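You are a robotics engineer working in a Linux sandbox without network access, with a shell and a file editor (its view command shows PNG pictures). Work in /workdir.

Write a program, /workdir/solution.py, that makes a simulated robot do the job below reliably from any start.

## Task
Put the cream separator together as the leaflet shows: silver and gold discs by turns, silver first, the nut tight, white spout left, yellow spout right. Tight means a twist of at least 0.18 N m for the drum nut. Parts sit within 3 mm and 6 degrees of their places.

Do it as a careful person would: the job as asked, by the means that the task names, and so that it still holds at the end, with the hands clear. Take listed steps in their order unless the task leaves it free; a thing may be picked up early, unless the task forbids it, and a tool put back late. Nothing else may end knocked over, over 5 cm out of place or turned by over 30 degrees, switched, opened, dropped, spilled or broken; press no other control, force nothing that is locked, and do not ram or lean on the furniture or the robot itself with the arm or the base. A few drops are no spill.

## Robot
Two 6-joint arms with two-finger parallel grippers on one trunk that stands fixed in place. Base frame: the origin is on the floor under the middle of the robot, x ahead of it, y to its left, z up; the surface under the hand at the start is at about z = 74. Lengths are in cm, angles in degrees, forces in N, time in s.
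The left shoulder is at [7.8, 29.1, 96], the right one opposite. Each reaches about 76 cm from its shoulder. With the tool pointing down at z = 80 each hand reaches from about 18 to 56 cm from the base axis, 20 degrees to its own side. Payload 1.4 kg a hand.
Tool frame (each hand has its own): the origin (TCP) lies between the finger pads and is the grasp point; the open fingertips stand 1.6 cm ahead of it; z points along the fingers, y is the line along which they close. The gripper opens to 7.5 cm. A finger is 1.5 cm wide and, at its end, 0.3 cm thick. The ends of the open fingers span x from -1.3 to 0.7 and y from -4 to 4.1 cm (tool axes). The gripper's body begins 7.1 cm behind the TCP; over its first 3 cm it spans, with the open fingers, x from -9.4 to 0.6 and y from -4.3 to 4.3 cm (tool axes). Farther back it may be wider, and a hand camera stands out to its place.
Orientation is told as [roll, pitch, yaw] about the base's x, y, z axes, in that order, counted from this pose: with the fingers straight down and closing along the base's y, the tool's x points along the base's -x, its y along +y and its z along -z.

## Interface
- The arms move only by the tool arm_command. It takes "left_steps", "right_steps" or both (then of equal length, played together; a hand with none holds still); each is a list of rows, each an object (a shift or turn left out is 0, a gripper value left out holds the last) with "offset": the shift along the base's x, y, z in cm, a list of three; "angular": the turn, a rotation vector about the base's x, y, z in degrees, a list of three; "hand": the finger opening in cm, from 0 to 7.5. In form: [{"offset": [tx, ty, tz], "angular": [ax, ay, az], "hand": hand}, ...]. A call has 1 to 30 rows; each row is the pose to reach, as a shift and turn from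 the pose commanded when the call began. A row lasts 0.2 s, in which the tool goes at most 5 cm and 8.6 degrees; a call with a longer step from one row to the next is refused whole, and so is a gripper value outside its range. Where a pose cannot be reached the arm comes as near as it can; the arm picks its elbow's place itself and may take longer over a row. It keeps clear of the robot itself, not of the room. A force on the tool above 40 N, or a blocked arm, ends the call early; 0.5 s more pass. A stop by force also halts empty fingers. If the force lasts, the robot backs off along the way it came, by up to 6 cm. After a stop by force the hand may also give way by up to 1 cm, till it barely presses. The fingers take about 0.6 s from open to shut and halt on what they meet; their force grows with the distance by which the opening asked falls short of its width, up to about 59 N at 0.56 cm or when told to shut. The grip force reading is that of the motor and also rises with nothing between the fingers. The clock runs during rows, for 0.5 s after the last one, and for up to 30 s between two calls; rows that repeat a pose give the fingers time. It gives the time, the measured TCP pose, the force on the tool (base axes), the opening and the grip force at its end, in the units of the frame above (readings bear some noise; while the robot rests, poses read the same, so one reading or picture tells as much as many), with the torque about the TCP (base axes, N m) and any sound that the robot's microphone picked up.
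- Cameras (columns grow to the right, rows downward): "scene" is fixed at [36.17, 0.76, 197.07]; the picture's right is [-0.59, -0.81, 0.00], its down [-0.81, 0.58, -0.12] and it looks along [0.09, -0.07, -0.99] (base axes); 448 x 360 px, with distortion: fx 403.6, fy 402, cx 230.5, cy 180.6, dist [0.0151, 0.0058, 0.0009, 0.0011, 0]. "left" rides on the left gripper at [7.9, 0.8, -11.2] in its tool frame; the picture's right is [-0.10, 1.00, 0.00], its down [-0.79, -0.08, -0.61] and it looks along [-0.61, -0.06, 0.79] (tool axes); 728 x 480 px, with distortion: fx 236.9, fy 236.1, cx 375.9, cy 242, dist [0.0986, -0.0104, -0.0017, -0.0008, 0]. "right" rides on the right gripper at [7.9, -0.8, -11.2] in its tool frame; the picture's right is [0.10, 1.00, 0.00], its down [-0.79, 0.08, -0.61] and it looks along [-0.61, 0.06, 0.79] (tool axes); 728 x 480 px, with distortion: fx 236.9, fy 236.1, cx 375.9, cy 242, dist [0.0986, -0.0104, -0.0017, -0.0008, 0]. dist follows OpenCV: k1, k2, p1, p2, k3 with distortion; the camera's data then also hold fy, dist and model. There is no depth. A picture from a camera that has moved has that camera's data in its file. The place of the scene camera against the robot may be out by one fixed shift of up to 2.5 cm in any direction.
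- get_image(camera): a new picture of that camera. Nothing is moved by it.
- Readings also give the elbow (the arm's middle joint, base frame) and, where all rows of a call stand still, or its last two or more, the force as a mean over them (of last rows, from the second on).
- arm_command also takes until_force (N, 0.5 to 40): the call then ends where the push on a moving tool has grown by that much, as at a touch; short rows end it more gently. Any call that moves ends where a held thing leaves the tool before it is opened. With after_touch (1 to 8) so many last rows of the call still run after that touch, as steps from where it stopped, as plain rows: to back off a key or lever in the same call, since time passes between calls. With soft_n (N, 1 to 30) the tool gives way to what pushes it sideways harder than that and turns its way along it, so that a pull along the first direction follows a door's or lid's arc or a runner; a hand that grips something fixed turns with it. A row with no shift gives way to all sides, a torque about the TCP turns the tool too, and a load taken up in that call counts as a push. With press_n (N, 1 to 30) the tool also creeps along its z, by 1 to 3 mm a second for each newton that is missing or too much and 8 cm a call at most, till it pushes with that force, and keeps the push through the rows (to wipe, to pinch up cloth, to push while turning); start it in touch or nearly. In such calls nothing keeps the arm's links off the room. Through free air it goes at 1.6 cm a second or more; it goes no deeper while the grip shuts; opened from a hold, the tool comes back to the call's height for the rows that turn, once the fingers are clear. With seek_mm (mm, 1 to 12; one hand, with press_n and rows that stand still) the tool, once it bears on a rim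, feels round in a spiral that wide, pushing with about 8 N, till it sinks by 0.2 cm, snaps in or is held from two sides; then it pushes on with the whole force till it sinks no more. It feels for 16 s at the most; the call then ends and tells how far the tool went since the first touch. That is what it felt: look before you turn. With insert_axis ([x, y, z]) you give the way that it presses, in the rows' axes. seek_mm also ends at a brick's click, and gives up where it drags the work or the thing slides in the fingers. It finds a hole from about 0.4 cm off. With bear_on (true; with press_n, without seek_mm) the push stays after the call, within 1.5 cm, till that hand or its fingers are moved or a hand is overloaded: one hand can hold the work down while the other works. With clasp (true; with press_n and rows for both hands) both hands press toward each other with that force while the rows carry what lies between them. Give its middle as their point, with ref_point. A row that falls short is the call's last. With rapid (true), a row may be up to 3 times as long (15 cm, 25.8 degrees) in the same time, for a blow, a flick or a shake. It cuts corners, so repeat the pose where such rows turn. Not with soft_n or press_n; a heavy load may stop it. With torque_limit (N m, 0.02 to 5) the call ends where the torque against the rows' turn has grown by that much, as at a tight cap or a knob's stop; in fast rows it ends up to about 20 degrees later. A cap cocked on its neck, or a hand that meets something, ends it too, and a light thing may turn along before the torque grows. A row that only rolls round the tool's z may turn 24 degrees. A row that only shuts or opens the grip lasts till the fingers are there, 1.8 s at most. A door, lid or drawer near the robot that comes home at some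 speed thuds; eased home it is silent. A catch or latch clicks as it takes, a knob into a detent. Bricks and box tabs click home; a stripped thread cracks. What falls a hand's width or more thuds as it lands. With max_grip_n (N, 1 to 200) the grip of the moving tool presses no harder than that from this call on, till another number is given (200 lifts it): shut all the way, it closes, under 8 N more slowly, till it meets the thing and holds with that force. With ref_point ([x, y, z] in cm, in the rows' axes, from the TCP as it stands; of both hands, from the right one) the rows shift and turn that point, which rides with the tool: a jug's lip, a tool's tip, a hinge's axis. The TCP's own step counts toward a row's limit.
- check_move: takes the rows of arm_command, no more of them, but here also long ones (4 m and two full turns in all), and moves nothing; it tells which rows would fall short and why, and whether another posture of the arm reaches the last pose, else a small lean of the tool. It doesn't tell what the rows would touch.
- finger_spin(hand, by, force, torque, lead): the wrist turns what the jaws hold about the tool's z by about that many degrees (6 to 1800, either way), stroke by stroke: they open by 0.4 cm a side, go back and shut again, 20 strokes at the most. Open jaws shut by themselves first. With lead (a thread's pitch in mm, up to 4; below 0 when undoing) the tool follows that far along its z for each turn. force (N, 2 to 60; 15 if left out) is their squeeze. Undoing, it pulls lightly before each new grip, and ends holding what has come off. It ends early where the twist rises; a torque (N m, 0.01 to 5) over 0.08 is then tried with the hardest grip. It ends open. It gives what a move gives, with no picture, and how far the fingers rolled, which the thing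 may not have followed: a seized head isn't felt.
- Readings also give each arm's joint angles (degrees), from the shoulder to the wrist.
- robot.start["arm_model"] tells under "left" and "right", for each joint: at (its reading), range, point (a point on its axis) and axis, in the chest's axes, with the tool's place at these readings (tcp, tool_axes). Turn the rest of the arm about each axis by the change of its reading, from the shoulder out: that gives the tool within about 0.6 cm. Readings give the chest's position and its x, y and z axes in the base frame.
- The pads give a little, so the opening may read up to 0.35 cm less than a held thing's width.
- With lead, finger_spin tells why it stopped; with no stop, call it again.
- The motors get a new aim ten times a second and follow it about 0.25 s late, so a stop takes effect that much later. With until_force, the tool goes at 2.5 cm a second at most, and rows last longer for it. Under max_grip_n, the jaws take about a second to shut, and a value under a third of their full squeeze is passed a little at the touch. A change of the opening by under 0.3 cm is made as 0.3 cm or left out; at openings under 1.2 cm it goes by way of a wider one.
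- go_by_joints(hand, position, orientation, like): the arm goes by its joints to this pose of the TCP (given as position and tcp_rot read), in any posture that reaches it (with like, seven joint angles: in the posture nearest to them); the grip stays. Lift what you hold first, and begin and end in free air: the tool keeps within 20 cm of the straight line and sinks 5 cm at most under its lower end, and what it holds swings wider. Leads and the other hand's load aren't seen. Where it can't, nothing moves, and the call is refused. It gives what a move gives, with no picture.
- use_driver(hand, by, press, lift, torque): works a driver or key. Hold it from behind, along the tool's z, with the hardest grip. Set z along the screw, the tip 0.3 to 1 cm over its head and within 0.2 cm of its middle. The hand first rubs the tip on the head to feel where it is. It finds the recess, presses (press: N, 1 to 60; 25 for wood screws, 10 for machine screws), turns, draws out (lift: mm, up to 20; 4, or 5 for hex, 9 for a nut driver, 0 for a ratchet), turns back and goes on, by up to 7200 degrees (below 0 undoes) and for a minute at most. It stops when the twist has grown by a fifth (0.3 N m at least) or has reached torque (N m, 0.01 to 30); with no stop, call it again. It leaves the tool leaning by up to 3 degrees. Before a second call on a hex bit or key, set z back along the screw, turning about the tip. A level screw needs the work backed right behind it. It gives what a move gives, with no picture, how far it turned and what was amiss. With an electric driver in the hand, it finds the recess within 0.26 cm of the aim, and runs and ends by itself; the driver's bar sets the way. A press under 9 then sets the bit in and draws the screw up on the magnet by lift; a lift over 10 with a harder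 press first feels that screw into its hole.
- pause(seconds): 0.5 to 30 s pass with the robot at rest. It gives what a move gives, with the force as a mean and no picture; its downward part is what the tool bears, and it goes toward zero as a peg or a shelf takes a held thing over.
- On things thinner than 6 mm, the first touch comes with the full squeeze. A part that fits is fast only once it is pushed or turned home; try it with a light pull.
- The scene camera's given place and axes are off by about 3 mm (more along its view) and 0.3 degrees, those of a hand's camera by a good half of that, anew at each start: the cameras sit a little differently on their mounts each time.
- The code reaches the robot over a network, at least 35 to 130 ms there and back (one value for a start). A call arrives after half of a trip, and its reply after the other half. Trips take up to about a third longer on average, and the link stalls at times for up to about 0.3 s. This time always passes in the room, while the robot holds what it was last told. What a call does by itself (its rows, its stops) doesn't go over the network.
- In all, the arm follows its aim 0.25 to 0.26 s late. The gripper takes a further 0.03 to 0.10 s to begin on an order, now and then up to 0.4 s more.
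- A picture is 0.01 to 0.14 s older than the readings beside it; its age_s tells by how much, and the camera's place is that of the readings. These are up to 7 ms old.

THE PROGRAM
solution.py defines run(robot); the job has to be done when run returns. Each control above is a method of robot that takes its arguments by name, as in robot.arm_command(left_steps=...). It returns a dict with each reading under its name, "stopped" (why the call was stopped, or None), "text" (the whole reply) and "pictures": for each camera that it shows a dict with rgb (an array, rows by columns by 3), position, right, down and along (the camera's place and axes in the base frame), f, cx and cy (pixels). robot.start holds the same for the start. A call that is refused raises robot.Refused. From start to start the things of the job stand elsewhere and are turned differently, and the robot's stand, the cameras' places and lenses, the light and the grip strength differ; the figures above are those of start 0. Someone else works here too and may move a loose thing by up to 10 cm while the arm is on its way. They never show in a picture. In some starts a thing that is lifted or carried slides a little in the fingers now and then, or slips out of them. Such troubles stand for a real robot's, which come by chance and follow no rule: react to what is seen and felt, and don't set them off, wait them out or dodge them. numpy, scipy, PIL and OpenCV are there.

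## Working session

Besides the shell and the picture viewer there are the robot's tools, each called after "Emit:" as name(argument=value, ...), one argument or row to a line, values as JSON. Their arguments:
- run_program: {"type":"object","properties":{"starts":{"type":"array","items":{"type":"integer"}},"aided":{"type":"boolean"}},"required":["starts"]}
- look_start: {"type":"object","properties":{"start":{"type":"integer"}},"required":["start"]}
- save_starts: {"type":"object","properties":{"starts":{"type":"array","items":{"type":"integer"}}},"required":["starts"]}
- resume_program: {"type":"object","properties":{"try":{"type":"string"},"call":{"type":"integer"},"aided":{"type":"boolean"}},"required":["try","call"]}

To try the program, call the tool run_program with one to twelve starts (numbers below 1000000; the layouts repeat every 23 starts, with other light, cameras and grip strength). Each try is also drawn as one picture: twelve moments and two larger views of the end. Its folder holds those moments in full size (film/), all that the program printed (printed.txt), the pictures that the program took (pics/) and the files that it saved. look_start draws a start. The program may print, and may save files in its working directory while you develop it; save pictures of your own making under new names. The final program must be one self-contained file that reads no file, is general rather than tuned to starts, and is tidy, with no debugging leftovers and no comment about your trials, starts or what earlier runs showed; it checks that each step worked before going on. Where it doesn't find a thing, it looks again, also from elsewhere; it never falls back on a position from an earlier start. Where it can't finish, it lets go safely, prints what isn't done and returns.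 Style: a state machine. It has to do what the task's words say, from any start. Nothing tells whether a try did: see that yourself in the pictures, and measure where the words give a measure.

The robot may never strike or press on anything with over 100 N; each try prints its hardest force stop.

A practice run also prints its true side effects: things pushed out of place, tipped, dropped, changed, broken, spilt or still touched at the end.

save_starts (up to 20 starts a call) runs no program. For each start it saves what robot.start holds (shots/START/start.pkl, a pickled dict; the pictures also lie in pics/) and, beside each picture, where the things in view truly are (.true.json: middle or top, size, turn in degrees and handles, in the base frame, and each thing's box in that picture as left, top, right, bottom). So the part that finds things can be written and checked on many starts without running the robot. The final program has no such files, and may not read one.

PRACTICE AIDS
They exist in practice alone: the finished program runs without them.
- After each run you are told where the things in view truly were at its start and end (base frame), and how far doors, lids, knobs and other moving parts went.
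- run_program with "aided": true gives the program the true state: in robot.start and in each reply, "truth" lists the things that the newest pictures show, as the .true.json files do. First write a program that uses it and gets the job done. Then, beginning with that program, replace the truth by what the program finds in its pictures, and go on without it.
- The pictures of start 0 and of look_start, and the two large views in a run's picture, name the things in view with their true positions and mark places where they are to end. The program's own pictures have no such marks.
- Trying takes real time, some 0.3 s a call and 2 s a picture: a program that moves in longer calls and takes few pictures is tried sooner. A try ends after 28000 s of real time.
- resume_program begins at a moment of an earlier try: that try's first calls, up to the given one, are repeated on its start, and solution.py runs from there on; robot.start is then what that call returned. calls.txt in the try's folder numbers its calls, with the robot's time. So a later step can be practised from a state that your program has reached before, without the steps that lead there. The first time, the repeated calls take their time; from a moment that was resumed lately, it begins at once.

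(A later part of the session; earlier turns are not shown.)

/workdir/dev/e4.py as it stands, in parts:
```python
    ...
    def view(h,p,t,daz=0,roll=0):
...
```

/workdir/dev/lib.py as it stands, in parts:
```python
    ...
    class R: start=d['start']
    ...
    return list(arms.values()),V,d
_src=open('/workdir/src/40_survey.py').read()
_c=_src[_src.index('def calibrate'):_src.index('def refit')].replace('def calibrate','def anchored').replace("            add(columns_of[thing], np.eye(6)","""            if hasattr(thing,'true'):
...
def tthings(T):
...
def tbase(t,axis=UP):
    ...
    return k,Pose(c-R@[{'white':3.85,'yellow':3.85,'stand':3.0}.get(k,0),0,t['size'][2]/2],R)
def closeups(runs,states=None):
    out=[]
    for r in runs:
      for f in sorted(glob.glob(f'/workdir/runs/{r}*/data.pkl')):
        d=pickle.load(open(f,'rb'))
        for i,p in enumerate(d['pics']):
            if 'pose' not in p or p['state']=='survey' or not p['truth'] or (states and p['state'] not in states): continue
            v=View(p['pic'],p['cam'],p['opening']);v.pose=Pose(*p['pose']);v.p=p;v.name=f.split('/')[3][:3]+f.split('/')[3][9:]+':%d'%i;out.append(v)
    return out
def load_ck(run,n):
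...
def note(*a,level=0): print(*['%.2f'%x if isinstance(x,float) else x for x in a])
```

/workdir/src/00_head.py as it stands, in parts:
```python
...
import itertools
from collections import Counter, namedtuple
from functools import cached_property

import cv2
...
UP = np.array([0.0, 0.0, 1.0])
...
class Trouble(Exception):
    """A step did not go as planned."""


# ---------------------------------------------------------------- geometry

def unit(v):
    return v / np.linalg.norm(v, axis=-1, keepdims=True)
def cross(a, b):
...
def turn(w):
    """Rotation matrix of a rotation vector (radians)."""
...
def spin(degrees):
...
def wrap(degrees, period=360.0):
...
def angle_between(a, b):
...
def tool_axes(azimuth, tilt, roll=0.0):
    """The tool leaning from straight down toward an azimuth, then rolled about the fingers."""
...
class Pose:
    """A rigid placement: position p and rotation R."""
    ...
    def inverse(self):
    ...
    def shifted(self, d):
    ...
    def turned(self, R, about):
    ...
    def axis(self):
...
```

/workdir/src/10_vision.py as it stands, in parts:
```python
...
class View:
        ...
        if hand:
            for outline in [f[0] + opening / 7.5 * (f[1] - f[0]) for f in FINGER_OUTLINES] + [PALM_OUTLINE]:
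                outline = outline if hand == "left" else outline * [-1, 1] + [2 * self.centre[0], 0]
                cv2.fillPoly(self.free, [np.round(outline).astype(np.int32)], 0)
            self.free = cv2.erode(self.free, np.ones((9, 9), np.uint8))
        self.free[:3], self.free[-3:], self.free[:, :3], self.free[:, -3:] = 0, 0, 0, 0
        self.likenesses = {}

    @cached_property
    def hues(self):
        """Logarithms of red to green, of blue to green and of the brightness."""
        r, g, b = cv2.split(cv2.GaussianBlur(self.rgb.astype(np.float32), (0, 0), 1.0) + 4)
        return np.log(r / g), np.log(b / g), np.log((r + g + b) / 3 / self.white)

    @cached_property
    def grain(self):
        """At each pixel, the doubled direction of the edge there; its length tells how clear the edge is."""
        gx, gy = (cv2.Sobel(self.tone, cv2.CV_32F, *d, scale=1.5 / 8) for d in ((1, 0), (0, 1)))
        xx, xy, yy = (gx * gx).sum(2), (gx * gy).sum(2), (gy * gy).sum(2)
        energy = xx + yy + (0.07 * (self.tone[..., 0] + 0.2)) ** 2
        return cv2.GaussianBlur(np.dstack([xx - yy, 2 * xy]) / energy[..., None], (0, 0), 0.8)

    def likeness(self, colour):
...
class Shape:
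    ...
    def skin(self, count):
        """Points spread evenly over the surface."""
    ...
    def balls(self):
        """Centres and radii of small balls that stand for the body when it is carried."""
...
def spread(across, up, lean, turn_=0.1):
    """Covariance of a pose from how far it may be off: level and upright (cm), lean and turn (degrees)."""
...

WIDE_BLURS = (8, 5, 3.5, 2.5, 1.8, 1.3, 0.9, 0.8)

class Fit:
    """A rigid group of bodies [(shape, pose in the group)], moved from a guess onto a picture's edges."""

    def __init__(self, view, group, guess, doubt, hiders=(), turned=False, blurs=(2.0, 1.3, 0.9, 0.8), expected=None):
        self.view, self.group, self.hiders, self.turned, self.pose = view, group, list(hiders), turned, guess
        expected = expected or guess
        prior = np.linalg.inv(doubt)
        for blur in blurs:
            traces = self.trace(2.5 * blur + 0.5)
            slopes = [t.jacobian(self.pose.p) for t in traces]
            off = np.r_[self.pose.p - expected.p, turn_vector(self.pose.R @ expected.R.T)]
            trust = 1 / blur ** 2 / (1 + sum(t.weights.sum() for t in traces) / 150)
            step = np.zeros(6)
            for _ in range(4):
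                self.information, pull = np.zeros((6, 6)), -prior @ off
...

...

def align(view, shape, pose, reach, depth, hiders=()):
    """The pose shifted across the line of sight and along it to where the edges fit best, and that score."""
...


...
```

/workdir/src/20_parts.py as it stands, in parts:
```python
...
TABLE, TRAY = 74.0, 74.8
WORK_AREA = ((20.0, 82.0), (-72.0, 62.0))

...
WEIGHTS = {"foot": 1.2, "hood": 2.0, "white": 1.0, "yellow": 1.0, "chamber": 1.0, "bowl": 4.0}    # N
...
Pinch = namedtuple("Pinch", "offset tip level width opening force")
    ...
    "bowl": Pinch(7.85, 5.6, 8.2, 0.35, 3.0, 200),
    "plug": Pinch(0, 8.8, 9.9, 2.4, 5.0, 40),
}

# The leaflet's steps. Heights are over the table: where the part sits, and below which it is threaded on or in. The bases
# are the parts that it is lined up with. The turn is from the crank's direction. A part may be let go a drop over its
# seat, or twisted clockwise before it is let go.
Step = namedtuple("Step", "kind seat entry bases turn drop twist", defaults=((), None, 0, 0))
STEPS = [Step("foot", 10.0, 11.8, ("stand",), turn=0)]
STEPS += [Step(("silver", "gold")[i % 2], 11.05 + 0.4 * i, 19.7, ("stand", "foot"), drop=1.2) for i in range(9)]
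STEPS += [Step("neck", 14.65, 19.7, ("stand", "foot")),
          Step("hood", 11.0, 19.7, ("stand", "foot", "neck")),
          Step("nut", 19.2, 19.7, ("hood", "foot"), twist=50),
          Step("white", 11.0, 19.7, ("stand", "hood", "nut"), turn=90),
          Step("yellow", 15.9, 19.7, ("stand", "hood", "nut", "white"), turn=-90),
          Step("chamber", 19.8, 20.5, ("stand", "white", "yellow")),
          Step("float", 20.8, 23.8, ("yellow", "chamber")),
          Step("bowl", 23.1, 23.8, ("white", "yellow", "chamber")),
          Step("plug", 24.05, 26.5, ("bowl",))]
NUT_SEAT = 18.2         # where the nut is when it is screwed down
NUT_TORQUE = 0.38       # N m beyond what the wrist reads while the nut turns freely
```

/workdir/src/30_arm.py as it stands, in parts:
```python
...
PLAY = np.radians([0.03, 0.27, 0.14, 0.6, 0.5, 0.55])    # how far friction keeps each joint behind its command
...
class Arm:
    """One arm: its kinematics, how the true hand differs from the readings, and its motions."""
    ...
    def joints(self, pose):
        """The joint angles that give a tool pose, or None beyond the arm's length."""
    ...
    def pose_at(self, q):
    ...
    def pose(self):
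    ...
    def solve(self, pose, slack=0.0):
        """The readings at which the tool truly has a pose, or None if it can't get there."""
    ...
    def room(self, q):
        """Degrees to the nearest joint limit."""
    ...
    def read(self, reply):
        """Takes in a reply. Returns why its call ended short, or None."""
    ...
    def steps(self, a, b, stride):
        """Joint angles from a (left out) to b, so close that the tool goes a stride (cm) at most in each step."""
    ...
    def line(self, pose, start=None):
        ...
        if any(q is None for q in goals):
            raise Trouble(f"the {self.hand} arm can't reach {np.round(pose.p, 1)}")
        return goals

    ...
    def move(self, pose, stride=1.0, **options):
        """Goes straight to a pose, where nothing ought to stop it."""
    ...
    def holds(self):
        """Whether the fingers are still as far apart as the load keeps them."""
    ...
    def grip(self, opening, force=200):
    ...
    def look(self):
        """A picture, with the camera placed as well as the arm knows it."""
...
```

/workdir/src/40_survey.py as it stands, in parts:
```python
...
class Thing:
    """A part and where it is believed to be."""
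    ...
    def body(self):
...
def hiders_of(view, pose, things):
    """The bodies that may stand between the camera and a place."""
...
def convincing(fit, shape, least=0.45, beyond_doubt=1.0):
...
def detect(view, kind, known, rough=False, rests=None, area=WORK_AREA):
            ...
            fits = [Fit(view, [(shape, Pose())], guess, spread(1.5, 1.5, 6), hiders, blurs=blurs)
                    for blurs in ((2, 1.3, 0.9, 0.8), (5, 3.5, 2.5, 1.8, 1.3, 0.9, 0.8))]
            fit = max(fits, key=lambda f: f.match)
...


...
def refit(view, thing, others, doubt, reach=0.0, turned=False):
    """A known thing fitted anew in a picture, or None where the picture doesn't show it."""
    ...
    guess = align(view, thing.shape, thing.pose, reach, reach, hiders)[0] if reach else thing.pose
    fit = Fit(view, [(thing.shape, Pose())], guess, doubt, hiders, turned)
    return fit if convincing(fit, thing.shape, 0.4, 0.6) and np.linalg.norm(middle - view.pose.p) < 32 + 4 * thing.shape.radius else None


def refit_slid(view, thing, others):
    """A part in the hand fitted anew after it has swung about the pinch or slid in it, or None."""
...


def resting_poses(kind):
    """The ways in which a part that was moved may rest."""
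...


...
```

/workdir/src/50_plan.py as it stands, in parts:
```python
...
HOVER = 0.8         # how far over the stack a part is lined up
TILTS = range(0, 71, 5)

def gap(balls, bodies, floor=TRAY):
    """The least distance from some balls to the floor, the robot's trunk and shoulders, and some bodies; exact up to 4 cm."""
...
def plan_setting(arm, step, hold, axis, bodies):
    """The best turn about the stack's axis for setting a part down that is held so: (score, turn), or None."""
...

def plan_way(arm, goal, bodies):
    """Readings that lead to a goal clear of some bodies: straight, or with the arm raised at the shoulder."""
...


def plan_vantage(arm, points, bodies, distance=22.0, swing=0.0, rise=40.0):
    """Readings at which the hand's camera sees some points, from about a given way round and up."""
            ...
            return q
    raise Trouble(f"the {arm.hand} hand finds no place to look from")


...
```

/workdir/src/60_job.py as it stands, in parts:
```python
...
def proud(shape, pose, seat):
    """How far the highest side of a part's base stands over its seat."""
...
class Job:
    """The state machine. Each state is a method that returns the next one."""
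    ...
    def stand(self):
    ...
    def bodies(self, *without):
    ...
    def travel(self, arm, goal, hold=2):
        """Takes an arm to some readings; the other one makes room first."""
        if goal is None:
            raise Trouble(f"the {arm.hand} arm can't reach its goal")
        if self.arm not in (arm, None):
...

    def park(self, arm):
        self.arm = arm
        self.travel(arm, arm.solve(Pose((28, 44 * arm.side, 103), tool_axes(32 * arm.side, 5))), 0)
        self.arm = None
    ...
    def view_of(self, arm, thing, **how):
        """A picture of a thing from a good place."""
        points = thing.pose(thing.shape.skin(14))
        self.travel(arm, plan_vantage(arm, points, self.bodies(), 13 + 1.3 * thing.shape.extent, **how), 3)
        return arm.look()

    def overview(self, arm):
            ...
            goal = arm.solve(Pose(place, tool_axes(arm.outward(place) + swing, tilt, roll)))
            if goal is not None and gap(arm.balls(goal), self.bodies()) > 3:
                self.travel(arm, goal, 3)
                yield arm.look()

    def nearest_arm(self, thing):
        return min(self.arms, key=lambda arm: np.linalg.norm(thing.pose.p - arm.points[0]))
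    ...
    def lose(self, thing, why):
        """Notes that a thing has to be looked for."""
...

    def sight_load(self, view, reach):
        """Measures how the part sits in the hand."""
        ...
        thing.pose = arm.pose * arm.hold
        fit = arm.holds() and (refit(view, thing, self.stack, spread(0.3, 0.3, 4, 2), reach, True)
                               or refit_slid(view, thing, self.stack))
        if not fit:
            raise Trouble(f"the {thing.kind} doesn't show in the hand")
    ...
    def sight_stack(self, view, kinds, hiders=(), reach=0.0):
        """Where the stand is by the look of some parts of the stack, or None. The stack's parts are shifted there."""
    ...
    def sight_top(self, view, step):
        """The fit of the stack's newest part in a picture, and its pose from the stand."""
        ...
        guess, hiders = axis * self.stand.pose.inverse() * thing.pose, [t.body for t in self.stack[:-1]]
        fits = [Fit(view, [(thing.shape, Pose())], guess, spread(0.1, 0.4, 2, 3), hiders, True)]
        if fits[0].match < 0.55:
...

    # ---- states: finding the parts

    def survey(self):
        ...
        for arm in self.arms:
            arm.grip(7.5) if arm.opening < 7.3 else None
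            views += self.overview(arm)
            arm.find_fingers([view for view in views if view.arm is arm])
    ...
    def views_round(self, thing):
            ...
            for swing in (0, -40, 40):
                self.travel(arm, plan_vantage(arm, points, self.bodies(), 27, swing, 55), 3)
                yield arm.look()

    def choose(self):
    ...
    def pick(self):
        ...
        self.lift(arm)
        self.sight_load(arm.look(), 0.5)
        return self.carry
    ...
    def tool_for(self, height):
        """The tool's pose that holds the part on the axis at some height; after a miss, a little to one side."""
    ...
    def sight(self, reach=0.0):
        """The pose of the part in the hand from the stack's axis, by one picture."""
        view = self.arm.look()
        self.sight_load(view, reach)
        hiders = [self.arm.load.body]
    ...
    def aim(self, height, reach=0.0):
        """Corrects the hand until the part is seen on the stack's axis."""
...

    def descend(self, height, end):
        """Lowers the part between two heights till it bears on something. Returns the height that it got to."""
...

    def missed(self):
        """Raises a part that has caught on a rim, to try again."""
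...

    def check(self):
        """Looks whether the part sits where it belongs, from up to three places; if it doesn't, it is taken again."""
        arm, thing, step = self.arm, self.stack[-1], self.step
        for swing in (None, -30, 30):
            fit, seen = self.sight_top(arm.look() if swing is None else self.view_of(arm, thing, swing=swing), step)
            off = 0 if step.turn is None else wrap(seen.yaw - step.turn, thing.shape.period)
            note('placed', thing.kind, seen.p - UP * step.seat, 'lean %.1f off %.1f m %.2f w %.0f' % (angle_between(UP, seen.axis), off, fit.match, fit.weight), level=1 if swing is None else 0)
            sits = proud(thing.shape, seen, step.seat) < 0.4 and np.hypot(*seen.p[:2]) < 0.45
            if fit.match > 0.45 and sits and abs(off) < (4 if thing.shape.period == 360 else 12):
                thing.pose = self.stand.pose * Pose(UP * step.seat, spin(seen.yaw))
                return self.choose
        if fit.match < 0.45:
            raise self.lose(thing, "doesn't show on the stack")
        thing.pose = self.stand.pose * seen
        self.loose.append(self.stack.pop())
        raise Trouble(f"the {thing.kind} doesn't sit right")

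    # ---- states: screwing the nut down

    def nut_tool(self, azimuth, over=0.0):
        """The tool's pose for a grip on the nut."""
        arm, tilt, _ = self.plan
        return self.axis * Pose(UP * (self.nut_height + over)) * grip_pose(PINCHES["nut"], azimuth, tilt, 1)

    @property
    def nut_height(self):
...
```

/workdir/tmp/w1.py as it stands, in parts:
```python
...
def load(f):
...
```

```bash
cd /workdir; export OMP_NUM_THREADS=1 OPENBLAS_NUM_THREADS=1; cat > tmp/q7.py <<'E'
exec(open('/workdir/dev/lib.py').read())
j=load_ck('033_start0',381+1);arm=j.arm;print(j.state.__name__,arm.load, np.degrees(arm.q),np.degrees(arm.limits).T)
t=[t for t in j.lost]
j=load_ck('033_start0',372);arm,thing,grip=j.plan
q=arm.solve((thing.pose*grip).shifted(3.1*UP),5);print(np.degrees(q),arm.room(q))
arm.q=q;arm.load=thing;arm.hold=grip.inverse();j.loose.remove(thing);j.arm=arm
s=plan_setting(arm,j.step,arm.hold,j.stand.pose,j.bodies());j.turn=s[1];g=arm.solve(j.tool_for(20.5),2.5);print(np.degrees(g),gap(arm.balls(q),j.bodies()),gap(arm.balls(g),j.bodies()))
for x in np.linspace(q,g,12): print(arm.pose_at(x).p,'%.1f'%gap(arm.balls(x),j.bodies()),end='; ')
E
python3 tmp/q7.py; python3 dev/pic.py 033*start0 203,204,205 1 2
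```

```text
set_down <__main__.Thing object at 0x7f3470838c20> [15.17 77.84 19.49 58.96 90.15 -1.47] [[-143.  -83.   22.  -85.   14. -114.]
 [ 168.  113.  170.   85.  166.  114.]]
[15.06 71.66 32.86 51.02 90.16 -1.64] 10.860332530956889
[52.19 39.86 56.84 58.86 92.43  2.65] 2.3282392024993896 2.1099274158477783
[62.07 15.02 80.2 ] 2.3; [60.68 11.89 81.78] 2.2; [59.05  8.89 83.33] 3.4; [57.21  6.05 84.86] 4.6; [55.16  3.38 86.37] 9.9; [52.92  0.9  87.84] 8.6; [50.52 -1.38 89.27] 6.8; [47.97 -3.44 90.67] 5.3; [45.29 -5.27 92.02] 3.6; [42.5  -6.87 93.33] 1.5; [39.63 -8.22 94.6 ] -0.2; [36.71 -9.33 95.81] 2.1; 
```

View /workdir/tmp/a.png

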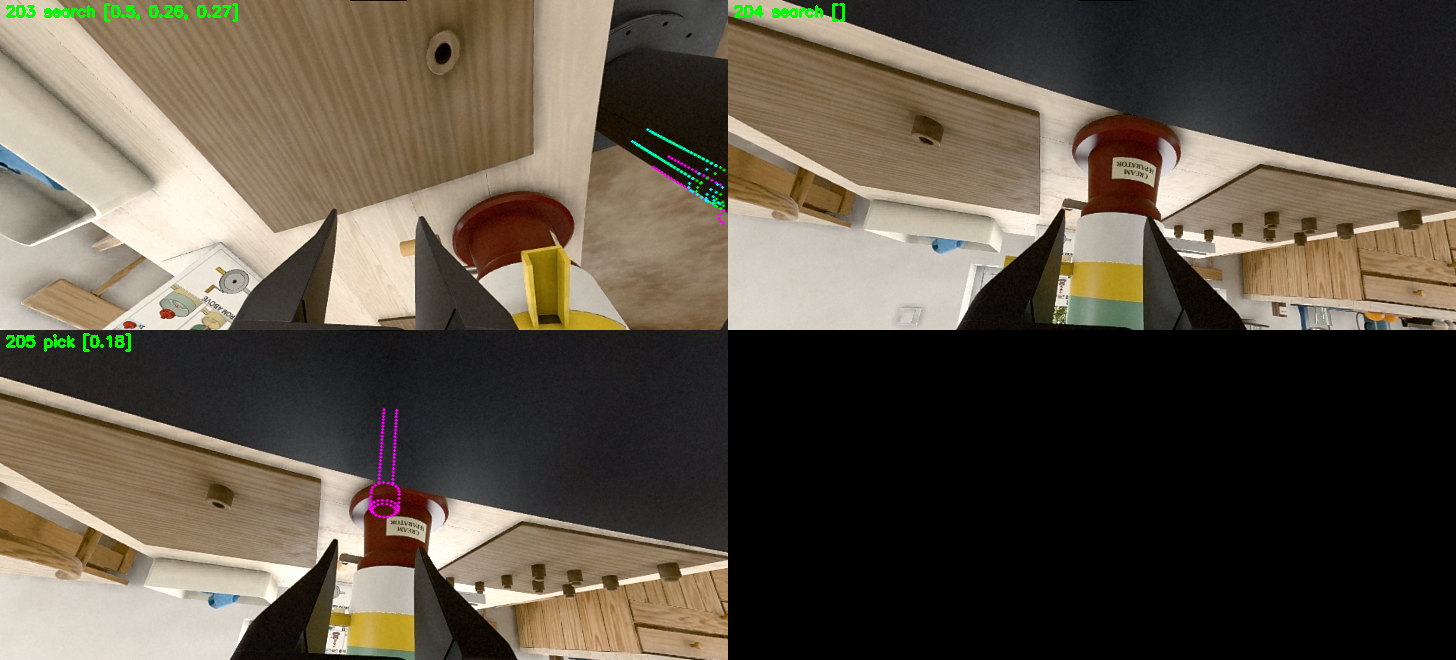

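```bash
cd /workdir; export OMP_NUM_THREADS=1 OPENBLAS_NUM_THREADS=1; cat > dev/ed.py <<'E'
def sub(path,*pairs):
    path='/workdir/src/'+path;s=open(path).read()
    for a,b in zip(pairs[::2],pairs[1::2]):
        assert s.count(a)==1,(s.count(a),a)
        s=s.replace(a,b)
    open(path,'w').write(s)
def between(path,a,b,new):
    path='/workdir/src/'+path;s=open(path).read();i=s.index(a);j=s.index(b,i+1) if b else len(s)
    open(path,'w').write(s[:i]+new+s[j:])
E
cat > tmp/e1.py <<'E'
exec(open('/workdir/dev/ed.py').read())
sub('00_head.py','''    """A step did not go as planned."""
''','''    """A step did not go as planned."""


class NoWay(Trouble):
    """An arm can't get to a place; it hasn't set out."""
''')
sub('10_vision.py','''    @cached_property
    def balls(self):''','''    @cached_property
    def landmarks(self):
        """A few points that span the body."""
        return np.vstack([self.skin(14)] + [rod[:2] for rod in self.rods])

    @cached_property
    def balls(self):''',
'''WIDE_BLURS = (8''','''def levered(doubt, lever):
    """The covariance of a pose at the end of a lever from the point to which a covariance refers."""
    slope = np.block([[np.eye(3), np.cross(lever, np.eye(3))], [np.zeros((3, 3)), np.eye(3)]])
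    return slope @ doubt @ slope.T


BLURS = (2, 1.3, 0.9, 0.8)
WIDE_BLURS = (8''','blurs=(2.0, 1.3, 0.9, 0.8), expected','blurs=BLURS, expected',
'''def align(view''','''def best_fit(view, shape, guesses, doubt, hiders, blurs=BLURS, expected=None):
    """The best of a body's fits from some guesses; the first has a small lead."""
    fits = [Fit(view, [(shape, Pose())], guess, doubt, hiders, True, blurs, expected) for guess in guesses]
    return max(fits, key=lambda fit: fit.match + 0.02 * (fit is fits[0]))


def turned_about(shape, pose):
    """A pose, and the same turned a little either way if that shows on the body."""
    return [pose] + [pose * Pose(R=spin(angle)) for angle in (-7, -3.5, 3.5, 7) if shape.lines]


def align(view''')
sub('20_parts.py','((20.0, 82.0), (-72.0, 62.0))','((26.0, 82.0), (-72.0, 62.0))','"plug": Pinch(0, 8.8, 9.9, 2.4, 5.0, 40)','"plug": Pinch(0, 8.8, 9.9, 2.4, 5.0, 200)')
between('20_parts.py',"# The leaflet's steps.",'NUT_SEAT =','''# The leaflet's steps. Heights are over the table: where the part sits, and below which it is threaded on or in. The bases
# are the parts that it is lined up with. The turn is from the crank's direction. A part may be let go a drop over its
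# seat, or twisted clockwise before it is let go. One with play in its seat is centred by eye. It has to look right from
# so many places.
Step = namedtuple("Step", "kind seat entry bases turn drop twist play looks", defaults=((), None, 0, 0, False, 1))
STEPS = [Step("foot", 10.0, 11.8, ("stand",), turn=0)]
STEPS += [Step(("silver", "gold")[i % 2], 11.05 + 0.4 * i, 19.7, ("stand", "foot"), drop=1.2) for i in range(9)]
STEPS += [Step("neck", 14.65, 19.7, ("stand", "foot")),
          Step("hood", 11.0, 19.7, ("stand", "foot", "neck")),
          Step("nut", 19.2, 19.7, ("hood", "foot"), twist=50),
          Step("white", 11.0, 19.7, ("stand", "hood", "nut"), turn=90, play=True, looks=2),
          Step("yellow", 15.9, 19.7, ("stand", "hood", "nut", "white"), turn=-90, play=True, looks=2),
          Step("chamber", 19.8, 20.5, ("stand", "white", "yellow"), play=True),
          Step("float", 20.8, 23.8, ("yellow", "chamber"), play=True),
          Step("bowl", 23.1, 23.8, ("white", "yellow", "chamber"), play=True),
          Step("plug", 24.05, 26.5, ("bowl",), play=True, looks=2)]
''')
sub('30_arm.py','''raise Trouble(f"the {self.hand} arm can't reach''','''raise NoWay(f"the {self.hand} arm can't reach''')
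between('40_survey.py','def refit_slid','def resting_poses','''def refit_held(view, thing, others):
    """A part in the hand fitted anew, or None. It may have swung about the pinch or slid in it."""
    shape, tool, hiders = thing.shape, view.arm.pose, hiders_of(view, thing.pose, others)
    pinch = tool(0.7 * UP)

    def swung(angle):
        return thing.pose.turned(turn(tool.R[:, 1] * np.radians(angle)), pinch)

    guesses = turned_about(shape, thing.pose) + [swung(angle) for angle in (-8, -4, 4, 8) if shape.extent > 4]
    fit = best_fit(view, shape, guesses, levered(spread(0.12, 0.3, 4, 4), thing.pose.p - pinch), hiders, WIDE_BLURS[3:], thing.pose)
    if fit.match < 0.6:
        guesses = [align(view, shape, swung(angle), 1.5, 0.5, hiders)[0] for angle in (0, -15, 15, -30, 30, -45, 45)]
        slid = best_fit(view, shape, guesses, spread(0.4, 0.4, 10, 10), hiders, WIDE_BLURS[1:])
        fit = slid if slid.match > fit.match + 0.08 else fit
    return fit if convincing(fit, shape, 0.42, 0.6) else None


''')
sub('40_survey.py','''    fit = Fit(view, [(thing.shape, Pose())], guess, doubt, hiders, turned)
''','''    if turned:
        fit = best_fit(view, thing.shape, turned_about(thing.shape, guess), doubt, hiders)
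    else:
        fit = Fit(view, [(thing.shape, Pose())], guess, doubt, hiders)
''',"for blurs in ((2, 1.3, 0.9, 0.8), (5, 3.5, 2.5, 1.8, 1.3, 0.9, 0.8))]","for blurs in (BLURS, WIDE_BLURS[1:])]")
between('50_plan.py','def plan_way','def plan_vantage','''def detours():
    """Changes of the joints after the start and before the goal of a way: the shoulder raised, then at random."""
    for first, last in sorted(itertools.product(range(0, 41, 8), repeat=2), key=lambda pair: sum(pair) + max(pair)):
        yield np.radians([[0, -first, 0, 0, 0, 0], [0, -last, 0, 0, 0, 0]])
    chance = np.random.default_rng(0).normal([0, -20, 0, 0, 0, 0], [15, 15, 25, 25, 8, 8], (150, 2, 6))
    yield from np.radians(chance * np.linspace(0.4, 1.3, 150)[:, None, None])


def plan_way(arm, goal, bodies):
    """Readings that lead to a goal clear of some bodies."""
    ends = np.array([arm.q, goal])
    gaps = [gap(arm.balls(q), bodies) for q in ends]
    low, high = np.minimum(arm.limits[:, 0], ends), np.maximum(arm.limits[:, 1], ends)
    best = (-np.inf, None)
    for detour in detours():
        corners = [arm.q, *np.clip(ends + detour, low, high), goal]
        path = [q for a, b in zip(corners, corners[1:]) for q in arm.steps(a, b, 2.0)]
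        spare = np.inf
        for i, q in enumerate(path):
            wanted = min(2.5, gaps[0] - 0.3 + 0.35 * i, gaps[1] - 0.3 + 0.35 * (len(path) - 1 - i))
            spare = min(spare, gap(arm.balls(q), bodies) - wanted)
            if spare < min(best[0], 0):
                break
        if spare > best[0]:
            best = spare, [b for a, b in zip(corners, corners[1:]) if abs(b - a).max() > 0] or [goal]
        if spare >= 0:
            break
    if best[0] < -1.2:
        raise NoWay(f"no clear way for the {arm.hand} arm")
    return best[1]


''')
sub('50_plan.py','raise Trouble(f"the {arm.hand} hand finds','raise NoWay(f"the {arm.hand} hand finds')
sub('00_head.py','from collections import Counter, namedtuple\n','from collections import Counter, namedtuple\nfrom contextlib import suppress\n')
sub('60_job.py','''raise Trouble(f"the {arm.hand} arm can't reach its goal")''','''raise NoWay(f"the {arm.hand} arm can't reach its goal")''',
'arm.solve(Pose((28, 44 * arm.side, 103), tool_axes(32 * arm.side, 5)))','arm.joints(Pose((28, 44 * arm.side, 103), tool_axes(32 * arm.side, 10)))',
'''        points = thing.pose(thing.shape.skin(14))
        self.travel(arm, plan_vantage(arm, points, self.bodies(), 13 + 1.3 * thing.shape.extent, **how), 3)
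        return arm.look()
''','''        points = thing.pose(thing.shape.landmarks)
        self.travel(arm, plan_vantage(arm, points, self.bodies(), 13 + 1.3 * thing.shape.extent, **how), 3)
        return arm.look()
''',
'''            if goal is not None and gap(arm.balls(goal), self.bodies()) > 3:
                self.travel(arm, goal, 3)
                yield arm.look()
''','''            if goal is not None and gap(arm.balls(goal), self.bodies()) > 3:
                with suppress(NoWay):
                    self.travel(arm, goal, 3)
                    yield arm.look()
''',
'''                self.travel(arm, plan_vantage(arm, points, self.bodies(), 27, swing, 55), 3)
                yield arm.look()
''','''                with suppress(NoWay):
                    self.travel(arm, plan_vantage(arm, points, self.bodies(), 27, swing, 55), 3)
                    yield arm.look()
''',
'''            arm.grip(7.5) if arm.opening < 7.3 else None
''','''            if arm.opening < 7.3:
                arm.grip(7.5)
''',
'def sight_load(self, view, reach):','def sight_load(self, view):',
'''        fit = arm.holds() and (refit(view, thing, self.stack, spread(0.3, 0.3, 4, 2), reach, True)
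                               or refit_slid(view, thing, self.stack))
''','''        fit = arm.holds() and refit_held(view, thing, self.stack)
''','self.sight_load(arm.look(), 0.5)','self.sight_load(arm.look())','self.sight_load(view, reach)','self.sight_load(view)')
between('60_job.py','        fits = [Fit(view, [(thing.shape, Pose())], guess, spread(0.1, 0.4, 2, 3)','    # ---- states: finding','''        fit = best_fit(view, thing.shape, turned_about(thing.shape, guess), spread(0.1, 0.4, 2, 4), hiders)
        if fit.match < 0.6:
            askew = best_fit(view, thing.shape, [guess], spread(0.5, 0.8, 8, 4), hiders, WIDE_BLURS)
            fit = askew if askew.match > fit.match + 0.08 else fit
        return fit, axis.inverse() * fit.pose

''')
between('60_job.py','    def descend(self','    def missed(self)','''    def descend(self, height, end, stride):
        """Lowers the part between two heights till it bears on something. Returns the height that it got to."""
        arm, reached = self.arm, height
        for height in np.linspace(height, end, int(np.ceil((height - end) / stride)) + 1)[1:]:
            arm.move(self.tool_for(height), 0.5)
            reached = (self.axis.inverse() * arm.pose)(arm.hold.p)[2]
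            note('  low %.2f' % height, (self.axis.inverse() * arm.pose)(arm.hold.p), arm.force, level=1)
            if arm.force[2] > 6 - WEIGHTS.get(self.step.kind, 0) / 2 or reached - height > 0.8:
                break
        return reached

    def lower(self):
        """Lowers the part onto its seat, and makes sure that it hasn't caught on the way."""
        step = self.step
        height, near = step.entry + HOVER, step.seat + (step.drop or 1.5)
        if step.drop or step.bases and height > near + 2:
            height = self.descend(height, near, 1.2)
            if height > near + 0.6:
                return self.missed
            if step.drop:
                return self.let_go
            self.aim(near)
        reached = self.descend(height, step.seat + (SLACK if step.play else -0.7), 0.45)
        note('  felt %.2f' % (reached - step.seat), level=1)
        return self.centre if step.bases else self.let_go

    def centre(self):
        """Looks whether the part is down; one with play is first brought to the middle of its seat."""
        arm, step = self.arm, self.step
        for tries_left in reversed(range(4 if step.play else 1)):
            seen = self.sight()
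            high, lean = proud(arm.load.shape, seen, step.seat), angle_between(UP, seen.axis)
            note('lowered', step.kind, seen.p - UP * step.seat, 'proud %.2f lean %.1f' % (high, lean), arm.force, level=1)
            if not tries_left or high > 1 or high < 0.35 and np.hypot(*seen.p[:2]) < 0.12 and lean < 1.5:
                break
            arm.move(self.tool_for(step.seat + SLACK), 0.5, hold=1)
        return self.let_go if high < 0.45 and lean < 3 + 3 * (not step.play) else self.missed

''')
between('60_job.py','    def check(self)','    # ---- states: screwing','''    def check(self):
        """Looks whether the part sits where it belongs, from up to three places; if it doesn't, it is taken again."""
        arm, thing, step = self.arm, self.stack[-1], self.step
        good, bad = [], []
        for swing in (None, -30, 30):
            with suppress(NoWay):
                fit, seen = self.sight_top(arm.look() if swing is None else self.view_of(arm, thing, swing=swing), step)
                off = 0 if step.turn is None else wrap(seen.yaw - step.turn, thing.shape.period)
                note('placed', thing.kind, seen.p - UP * step.seat, 'lean %.1f off %.1f m %.2f w %.0f' % (angle_between(UP, seen.axis), off, fit.match, fit.weight), level=1)
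                sits = proud(thing.shape, seen, step.seat) < 0.4 and np.hypot(*seen.p[:2]) < 0.45 and angle_between(UP, seen.axis) < 5
                if fit.match > 0.45:
                    (good if sits and abs(off) < (3.5 if step.turn else 12) else bad).append(seen)
            if len(good) >= step.looks:
                break
        if len(good) >= step.looks or good and not bad:
            shift = np.mean([seen.p for seen in good], 0) * [0.8, 0.8, 0] * step.play
            thing.pose = self.stand.pose * Pose(shift + UP * step.seat, spin(good[-1].yaw))
            return self.choose
        if not bad:
            raise self.lose(thing, "doesn't show on the stack")
        thing.pose = self.stand.pose * bad[-1]
        self.loose.append(self.stack.pop())
        raise Trouble(f"the {thing.kind} doesn't sit right")

''')
sub('50_plan.py','TILTS = range','SLACK = 0.12        # how far over its seat a part with play is let go, so that the hand doesn\'t push it aside\nTILTS = range')
E
python3 tmp/e1.py; cat > tmp/q8.py <<'E'
exec(open('/workdir/dev/lib.py').read())
W={}
for f in glob.glob('/workdir/runs/033*/data.pkl'):
    for k,g,lag in pickle.load(open(f,'rb'))['lag']: W.setdefault(k,[]).append((g,lag))
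for k,L in W.items():
    g=np.array([l[0] for l in L])[:,1:5];y=np.array([l[1] for l in L])[:,1:5];w=1/PLAY[1:5]**2
    print(k,len(L),'%.2f +- %.2f'%((g*y*w).sum()/(g*g*w).sum(),1/np.sqrt((g*g*w).sum())))
a=Arm(type('R',(),dict(start=pickle.load(open(glob.glob('/workdir/runs/033_start2/data.pkl')[0],'rb'))['start'])),'left')
print(np.degrees(a.joints(Pose((28, 44, 103), tool_axes(32, 10)))))
E
python3 tmp/q8.py
```

```text
foot 20 2.26 +- 0.43
silver 45 0.05 +- 0.26
gold 35 1.36 +- 0.32
neck 9 0.29 +- 0.58
hood 8 1.48 +- 0.61
nut 9 2.78 +- 0.57
float 12 0.47 +- 0.57
white 7 0.45 +- 0.60
yellow 6 0.80 +- 0.67
chamber 5 1.11 +- 0.51
bowl 7 3.00 +- 0.48
plug 12 -0.18 +- 0.45
[-32.47  -1.06  93.35  77.72  89.92  -0.44]
```

```bash
cd /workdir; export OMP_NUM_THREADS=1 OPENBLAS_NUM_THREADS=1; cat > tmp/q9.py <<'E'
exec(open('/workdir/dev/lib.py').read())
V=closeups(sys.argv[1].split(','));hold=None;E={};t0=time.time()
for v in V:
    p=v.p
    if not p['held']: hold=None;continue
    k=p['held'][0];tool=Pose(*p['tool'])
    if hold is None: hold=Pose(*p['held'][1:])
    v.arm=type('A',(),dict(pose=tool))
    things=[Thing(kk,Pose(a,R)) for kk,a,R in p['things']];stack=things[-p['n']:]
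    t=Thing(k,tool*hold);f=refit_held(v,t,stack)
    if not f: print(v.name,k,'NONE');continue
    new=tool.inverse()*f.pose;d=new.p-hold.p;hold=new;s=''
    if p['state']!='pick':
        step=STEPS[p['n']-1];j=Job.__new__(Job);j.stack=stack
        import io,contextlib
        with contextlib.redirect_stdout(io.StringIO()): ax=j.sight_stack(v,step.bases,[(t.shape,f.pose)],.7)
        T=[tbase(x,f.pose.axis) for x in tthings(p['truth'])];A=[q for kk,q in T if kk=='stand'];G=[q for kk,q in T if kk==k]
        if ax and A and G:
            G=min(G,key=lambda q:np.linalg.norm(q.p-f.pose.p));e=ax.inverse()(f.pose.p)-A[0].inverse()(G.p);E.setdefault(k,[]).append(e);s=str(e)+(' yaw %.1f'%wrap(f.pose.yaw-G.yaw) if k in('white','yellow') else '')
            if np.hypot(*e[:2])<.2 and k not in('white',) and f.match>.6: continue
    elif np.linalg.norm(d)<.3 and f.match>.6: continue
    print(v.name,k,p['state'],d,'m%.2f'%f.match,s)
for k,e in E.items(): print(k,len(e),np.mean(e,0),np.std(e,0))
print(time.time()-t0)
E
python3 tmp/q9.py 033
```

```text
Still running in the background as job /tmp/bash_jobs.1000/1e5c3594ad62 (pid 6038).
```

```bash
cat /tmp/bash_jobs.1000/1e5c3594ad62/stdout /tmp/bash_jobs.1000/1e5c3594ad62/stderr; top -bn1 | head -12; free -m
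```

```text
top - 07:27:09 up  5:32,  0 users,  load average: 2.89, 2.36, 1.32
Tasks: 82 total, 3 running, 79 sleep, 0 d-sleep, 0 stopped, 0 zombie
%Cpu(s):  0.0 us, 77.2 sy,  0.0 ni,  5.3 id, 14.0 wa,  0.0 hi,  3.5 si,  0.0 st 
MiB Mem :   3984.7 total,     86.3 free,   3898.4 used,     46.4 buff/cache     
MiB Swap:      0.0 total,      0.0 free,      0.0 used.     86.3 avail Mem 

  PID USER      PR  NI    VIRT    RES    SHR S  %CPU  %MEM     TIME+ COMMAND
   51 root      20   0       0      0      0 R  96.9   0.0   8:19.15 kswapd0
 6041 agent     20   0 4287552   3.7g   2204 R  55.3  94.7   3:32.57 python3.13
  352 root       0 -20       0      0      0 I   4.6   0.0   0:27.35 kworker/1+
 6060 agent     20   0    8484   3464   1208 R   4.6   0.1   0:00.05 top
    1 root      10 -10   65884  13220   9888 S   0.0   0.3   1:00.56 process_a+
               total        used        free      shared  buff/cache   available
Mem:            3984        3896          88          13          45          88
Swap:              0           0           0
```

```bash
kill -- -$(cat /tmp/bash_jobs.1000/1e5c3594ad62/pid); sleep 2; cd /workdir; export OMP_NUM_THREADS=1 OPENBLAS_NUM_THREADS=1; python3 - <<'E'
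s=open('dev/lib.py').read()
s=s.replace("def closeups(runs,states=None):\n    out=[]\n","def closeups(*a): return list(stream(*a))\ndef stream(runs,states=None):\n").replace(";out.append(v)\n    return out",";yield v")
s=s.replace(" or not p['truth'] or (states"," or (states")
open('dev/lib.py','w').write(s)
E
sed -i 's/V=closeups/V=stream/' tmp/q9.py; timeout 500 python3 tmp/q9.py 033
```

```text
0330:44 silver line_up [0.1  0.01 0.07] m0.73 [ 0.06  0.2  -0.05]
0330:49 gold pick [0.3  0.01 0.2 ] m0.73 
0330:51 gold line_up [ 0.15  0.03 -0.16] m0.59 [-0.61  0.72 -0.06]
0330:55 silver pick [0.28 0.03 0.12] m0.80 
0330:56 silver line_up [ 0.06  0.02 -0.1 ] m0.70 [ 0.1  -0.28 -0.07]
0330:61 gold line_up [ 0.16  0.02 -0.17] m0.54 [-0.64  0.21 -0.13]
0330:71 gold line_up [ 0.21  0.04 -0.22] m0.59 [-0.65  0.33  0.01]
0330:75 silver pick [-0.24 -0.13 -0.09] m0.45 
0330:77 silver line_up [-0.01 -0.01  0.01] m0.64 [-0.18  0.24  0.31]
0330:82 gold line_up [ 0.17  0.08 -0.19] m0.55 [-1.01  0.71 -0.18]
0330:92 silver pick [0.03 0.04 0.06] m0.57 
0330:93 silver line_up [ 0.07  0.01 -0.1 ] m0.48 [-0.61  0.89 -0.15]
0330:94 silver line_up [ 0.1   0.   -0.14] m0.50 [-0.3   0.92  0.  ]
0330:95 silver line_up [ 0.12  0.02 -0.13] m0.58 [-0.17  0.61  0.05]
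0330:114 nut line_up [ 0.02 -0.01 -0.01] m0.79 
0330:142 white pick [ 0.38  0.02 -0.33] m0.66 
0330:143 white line_up [-0.03  0.05  0.09] m0.70 [ 0.03  0.03 -0.01] yaw -0.3
0330:144 white line_up [ 0. -0. -0.] m0.69 [ 0.2  -0.07  0.02] yaw 0.4
0330:145 white lower [-0.    0.01  0.05] m0.64 [ 0.16 -0.02 -0.04] yaw 0.2
0330:146 white lower [0.01 0.02 0.02] m0.67 [ 0.15 -0.05 -0.07] yaw -0.0
0330:160 chamber lower [-0.04  0.02 -0.1 ] m0.75 [ 0.06 -0.46  0.01]
0330:165 float line_up [ 0.04 -0.01 -0.12] m0.77 [-0.23 -0.14  0.13]
0330:168 float lower [-0.01  0.01  0.  ] m0.80 [ 0.08 -0.26  0.12]
0330:173 bowl line_up [ 0.02  0.02 -0.01] m0.79 
0330:174 bowl lower [-0.01 -0.02 -0.02] m0.80 
0330:179 plug line_up [ 0.    0.02 -0.01] m0.84 
0330:180 plug line_up [-0.06  0.01  0.02] m0.78 
0330:181 plug lower [ 1.14  0.03 -0.97] m0.82 
0330:182 plug line_up [ 0.02  0.01 -0.03] m0.78 
0330:183 plug line_up [ 0.   -0.01 -0.  ] m0.83 
0330:184 plug line_up [ 0.  0. -0.] m0.83 
0330:185 plug lower [-0.02  0.01  0.01] m0.83 
0331:38 foot line_up [ 0. -0.  0.] m0.77 [ 0.21 -0.08 -0.01]
0331:44 silver line_up [ 0.01  0.02 -0.01] m0.72 [ 0.23 -0.18 -0.08]
0331:45 silver line_up [ 0.07  0.01 -0.05] m0.70 [ 0.43 -0.32  0.02]
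0331:51 gold line_up [ 0.03  0.   -0.03] m0.74 [ 0.35 -0.   -0.01]
0331:75 silver pick [-0.13 -0.02 -0.17] m0.57 
0331:76 silver line_up [-0.15  0.03 -0.26] m0.71 [-1.61  1.44 -0.28]
0331:81 gold line_up [ 0.    0.03 -0.02] m0.66 [-0.19 -0.14 -0.19]
0331:85 silver pick [-0.36 -0.02 -0.25] m0.80 
0331:87 silver line_up [ 0.02  0.   -0.02] m0.72 [ 0.28  0.28 -0.05]
0331:92 neck line_up [ 0.03  0.   -0.04] m0.81 [ 0.23 -0.26 -0.05]
0331:93 neck lower [-0. -0. -0.] m0.83 [ 0.19 -0.06  0.02]
0331:106 nut line_up [ 0.03 -0.   -0.04] m0.78 
0331:131 float pick [ 0.32  0.01 -0.07] m0.80 
0331:135 white line_up [0.01 0.01 0.01] m0.63 [-0.25 -0.18 -0.05] yaw 1.7
0331:136 white lower [0.01 0.01 0.13] m0.63 [ 0.19 -0.07 -0.07] yaw 1.7
0331:137 white lower [ 0.02 -0.04 -0.03] m0.64 [ 0.08 -0.08 -0.1 ] yaw 1.7
0331:142 yellow line_up [-0.    0.01 -0.01] m0.67 [ 0.19  0.13 -0.05] yaw -0.5
0331:143 yellow lower [ 0.01 -0.01 -0.01] m0.66 [ 0.27  0.07 -0.23] yaw -0.7
0331:144 yellow lower [ 0.03  0.05 -0.08] m0.68 [ 0.31 -0.07 -0.14] yaw -0.9
0331:148 chamber pick [-0.3   0.12  0.06] m0.75 
0331:149 chamber line_up [-0.02 -0.02 -0.02] m0.78 [ 0.14  0.33 -0.03]
0331:150 chamber line_up [-0.01 -0.   -0.  ] m0.76 [0.21 0.04 0.04]
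0331:155 float pick [ 0.43 -0.02  0.02] m0.72 
0331:156 float line_up [ 0.05  0.02 -0.13] m0.81 [-0.23 -0.22  0.05]
0331:179 bowl line_up [-0.    0.02  0.01] m0.78 
0331:180 bowl lower [-0.   -0.01 -0.02] m0.78 
0331:184 plug pick [ 0.29  0.15 -0.19] m0.76 
0331:185 plug line_up [-0.02 -0.04 -0.01] m0.79 
0331:186 plug lower [ 0.83 -0.09 -0.71] m0.82 
0331:187 plug line_up [ 0.33 -0.03 -0.31] m0.80 
0331:188 plug line_up [ 0.01 -0.   -0.02] m0.86 
0331:189 plug lower [ 0.17  0.02 -0.17] m0.84 
0332:44 silver line_up [ 0.01  0.01 -0.  ] m0.72 [ 0.08 -0.23 -0.06]
0332:45 silver line_up [ 0.01 -0.   -0.01] m0.72 [ 0.24  0.02 -0.07]
0332:49 gold pick [ 0.25 -0.02 -0.25] m0.70 
0332:50 gold line_up [-0.02  0.02  0.03] m0.64 [-0.38  0.5  -0.01]
0332:51 gold line_up [ 0.03  0.   -0.03] m0.64 [0.06 0.34 0.12]
0332:56 silver line_up [ 0.03  0.01 -0.04] m0.73 [ 0.05 -0.23 -0.04]
0332:61 gold line_up [ 0.21  0.01 -0.22] m0.67 [-0.31  0.64  0.06]
0332:62 gold line_up [ 0.07  0.   -0.09] m0.70 [-0.04  0.62  0.14]
0332:67 silver line_up [-0.    0.01 -0.01] m0.71 [ 0.05 -0.24 -0.17]
0332:68 silver line_up [ 0.01  0.   -0.01] m0.70 [ 0.16  0.21 -0.06]
0332:73 gold line_up [ 0.04  0.02 -0.03] m0.63 [-0.47  0.58 -0.01]
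0332:77 silver pick [ 0.24 -0.05  0.22] m0.68 
0332:78 silver line_up [ 0.16  0.01 -0.16] m0.59 [-0.63  0.58 -0.21]
0332:79 silver line_up [ 0.09  0.   -0.12] m0.65 [-0.12  0.64  0.02]
0332:80 silver line_up [-0.54 -0.2   0.22] m0.49 [ 4.18 -1.17  1.  ]
0332:85 gold line_up [ 0.17  0.04 -0.18] m0.61 [-0.47  0.66 -0.06]
0332:89 silver pick [-0.79 -0.05  0.15] m0.65 
0332:90 silver line_up [0.   0.01 0.  ] m0.62 [ 0.18 -0.19 -0.19]
0332:96 neck line_up [ 0.    0.   -0.01] m0.81 [0.23 0.04 0.04]
0332:110 nut line_up [-0.01 -0.    0.03] m0.84 
foot 9 [ 0.09 -0.01 -0.01] [0.08 0.06 0.04]
silver 25 [ 0.09  0.12 -0.01] [0.92 0.51 0.25]
gold 16 [-0.25  0.3  -0.05] [0.36 0.33 0.1 ]
neck 10 [ 0.11 -0.    0.02] [0.08 0.13 0.03]
hood 9 [0.06 0.01 0.01] [0.05 0.06 0.04]
white 7 [ 0.08 -0.06 -0.05] [0.15 0.06 0.04]
yellow 7 [ 0.18 -0.02 -0.05] [0.08 0.09 0.09]
chamber 5 [ 0.06  0.   -0.06] [0.13 0.26 0.1 ]
float 8 [-0.03 -0.15  0.13] [0.13 0.06 0.03]
38.38301610946655
```

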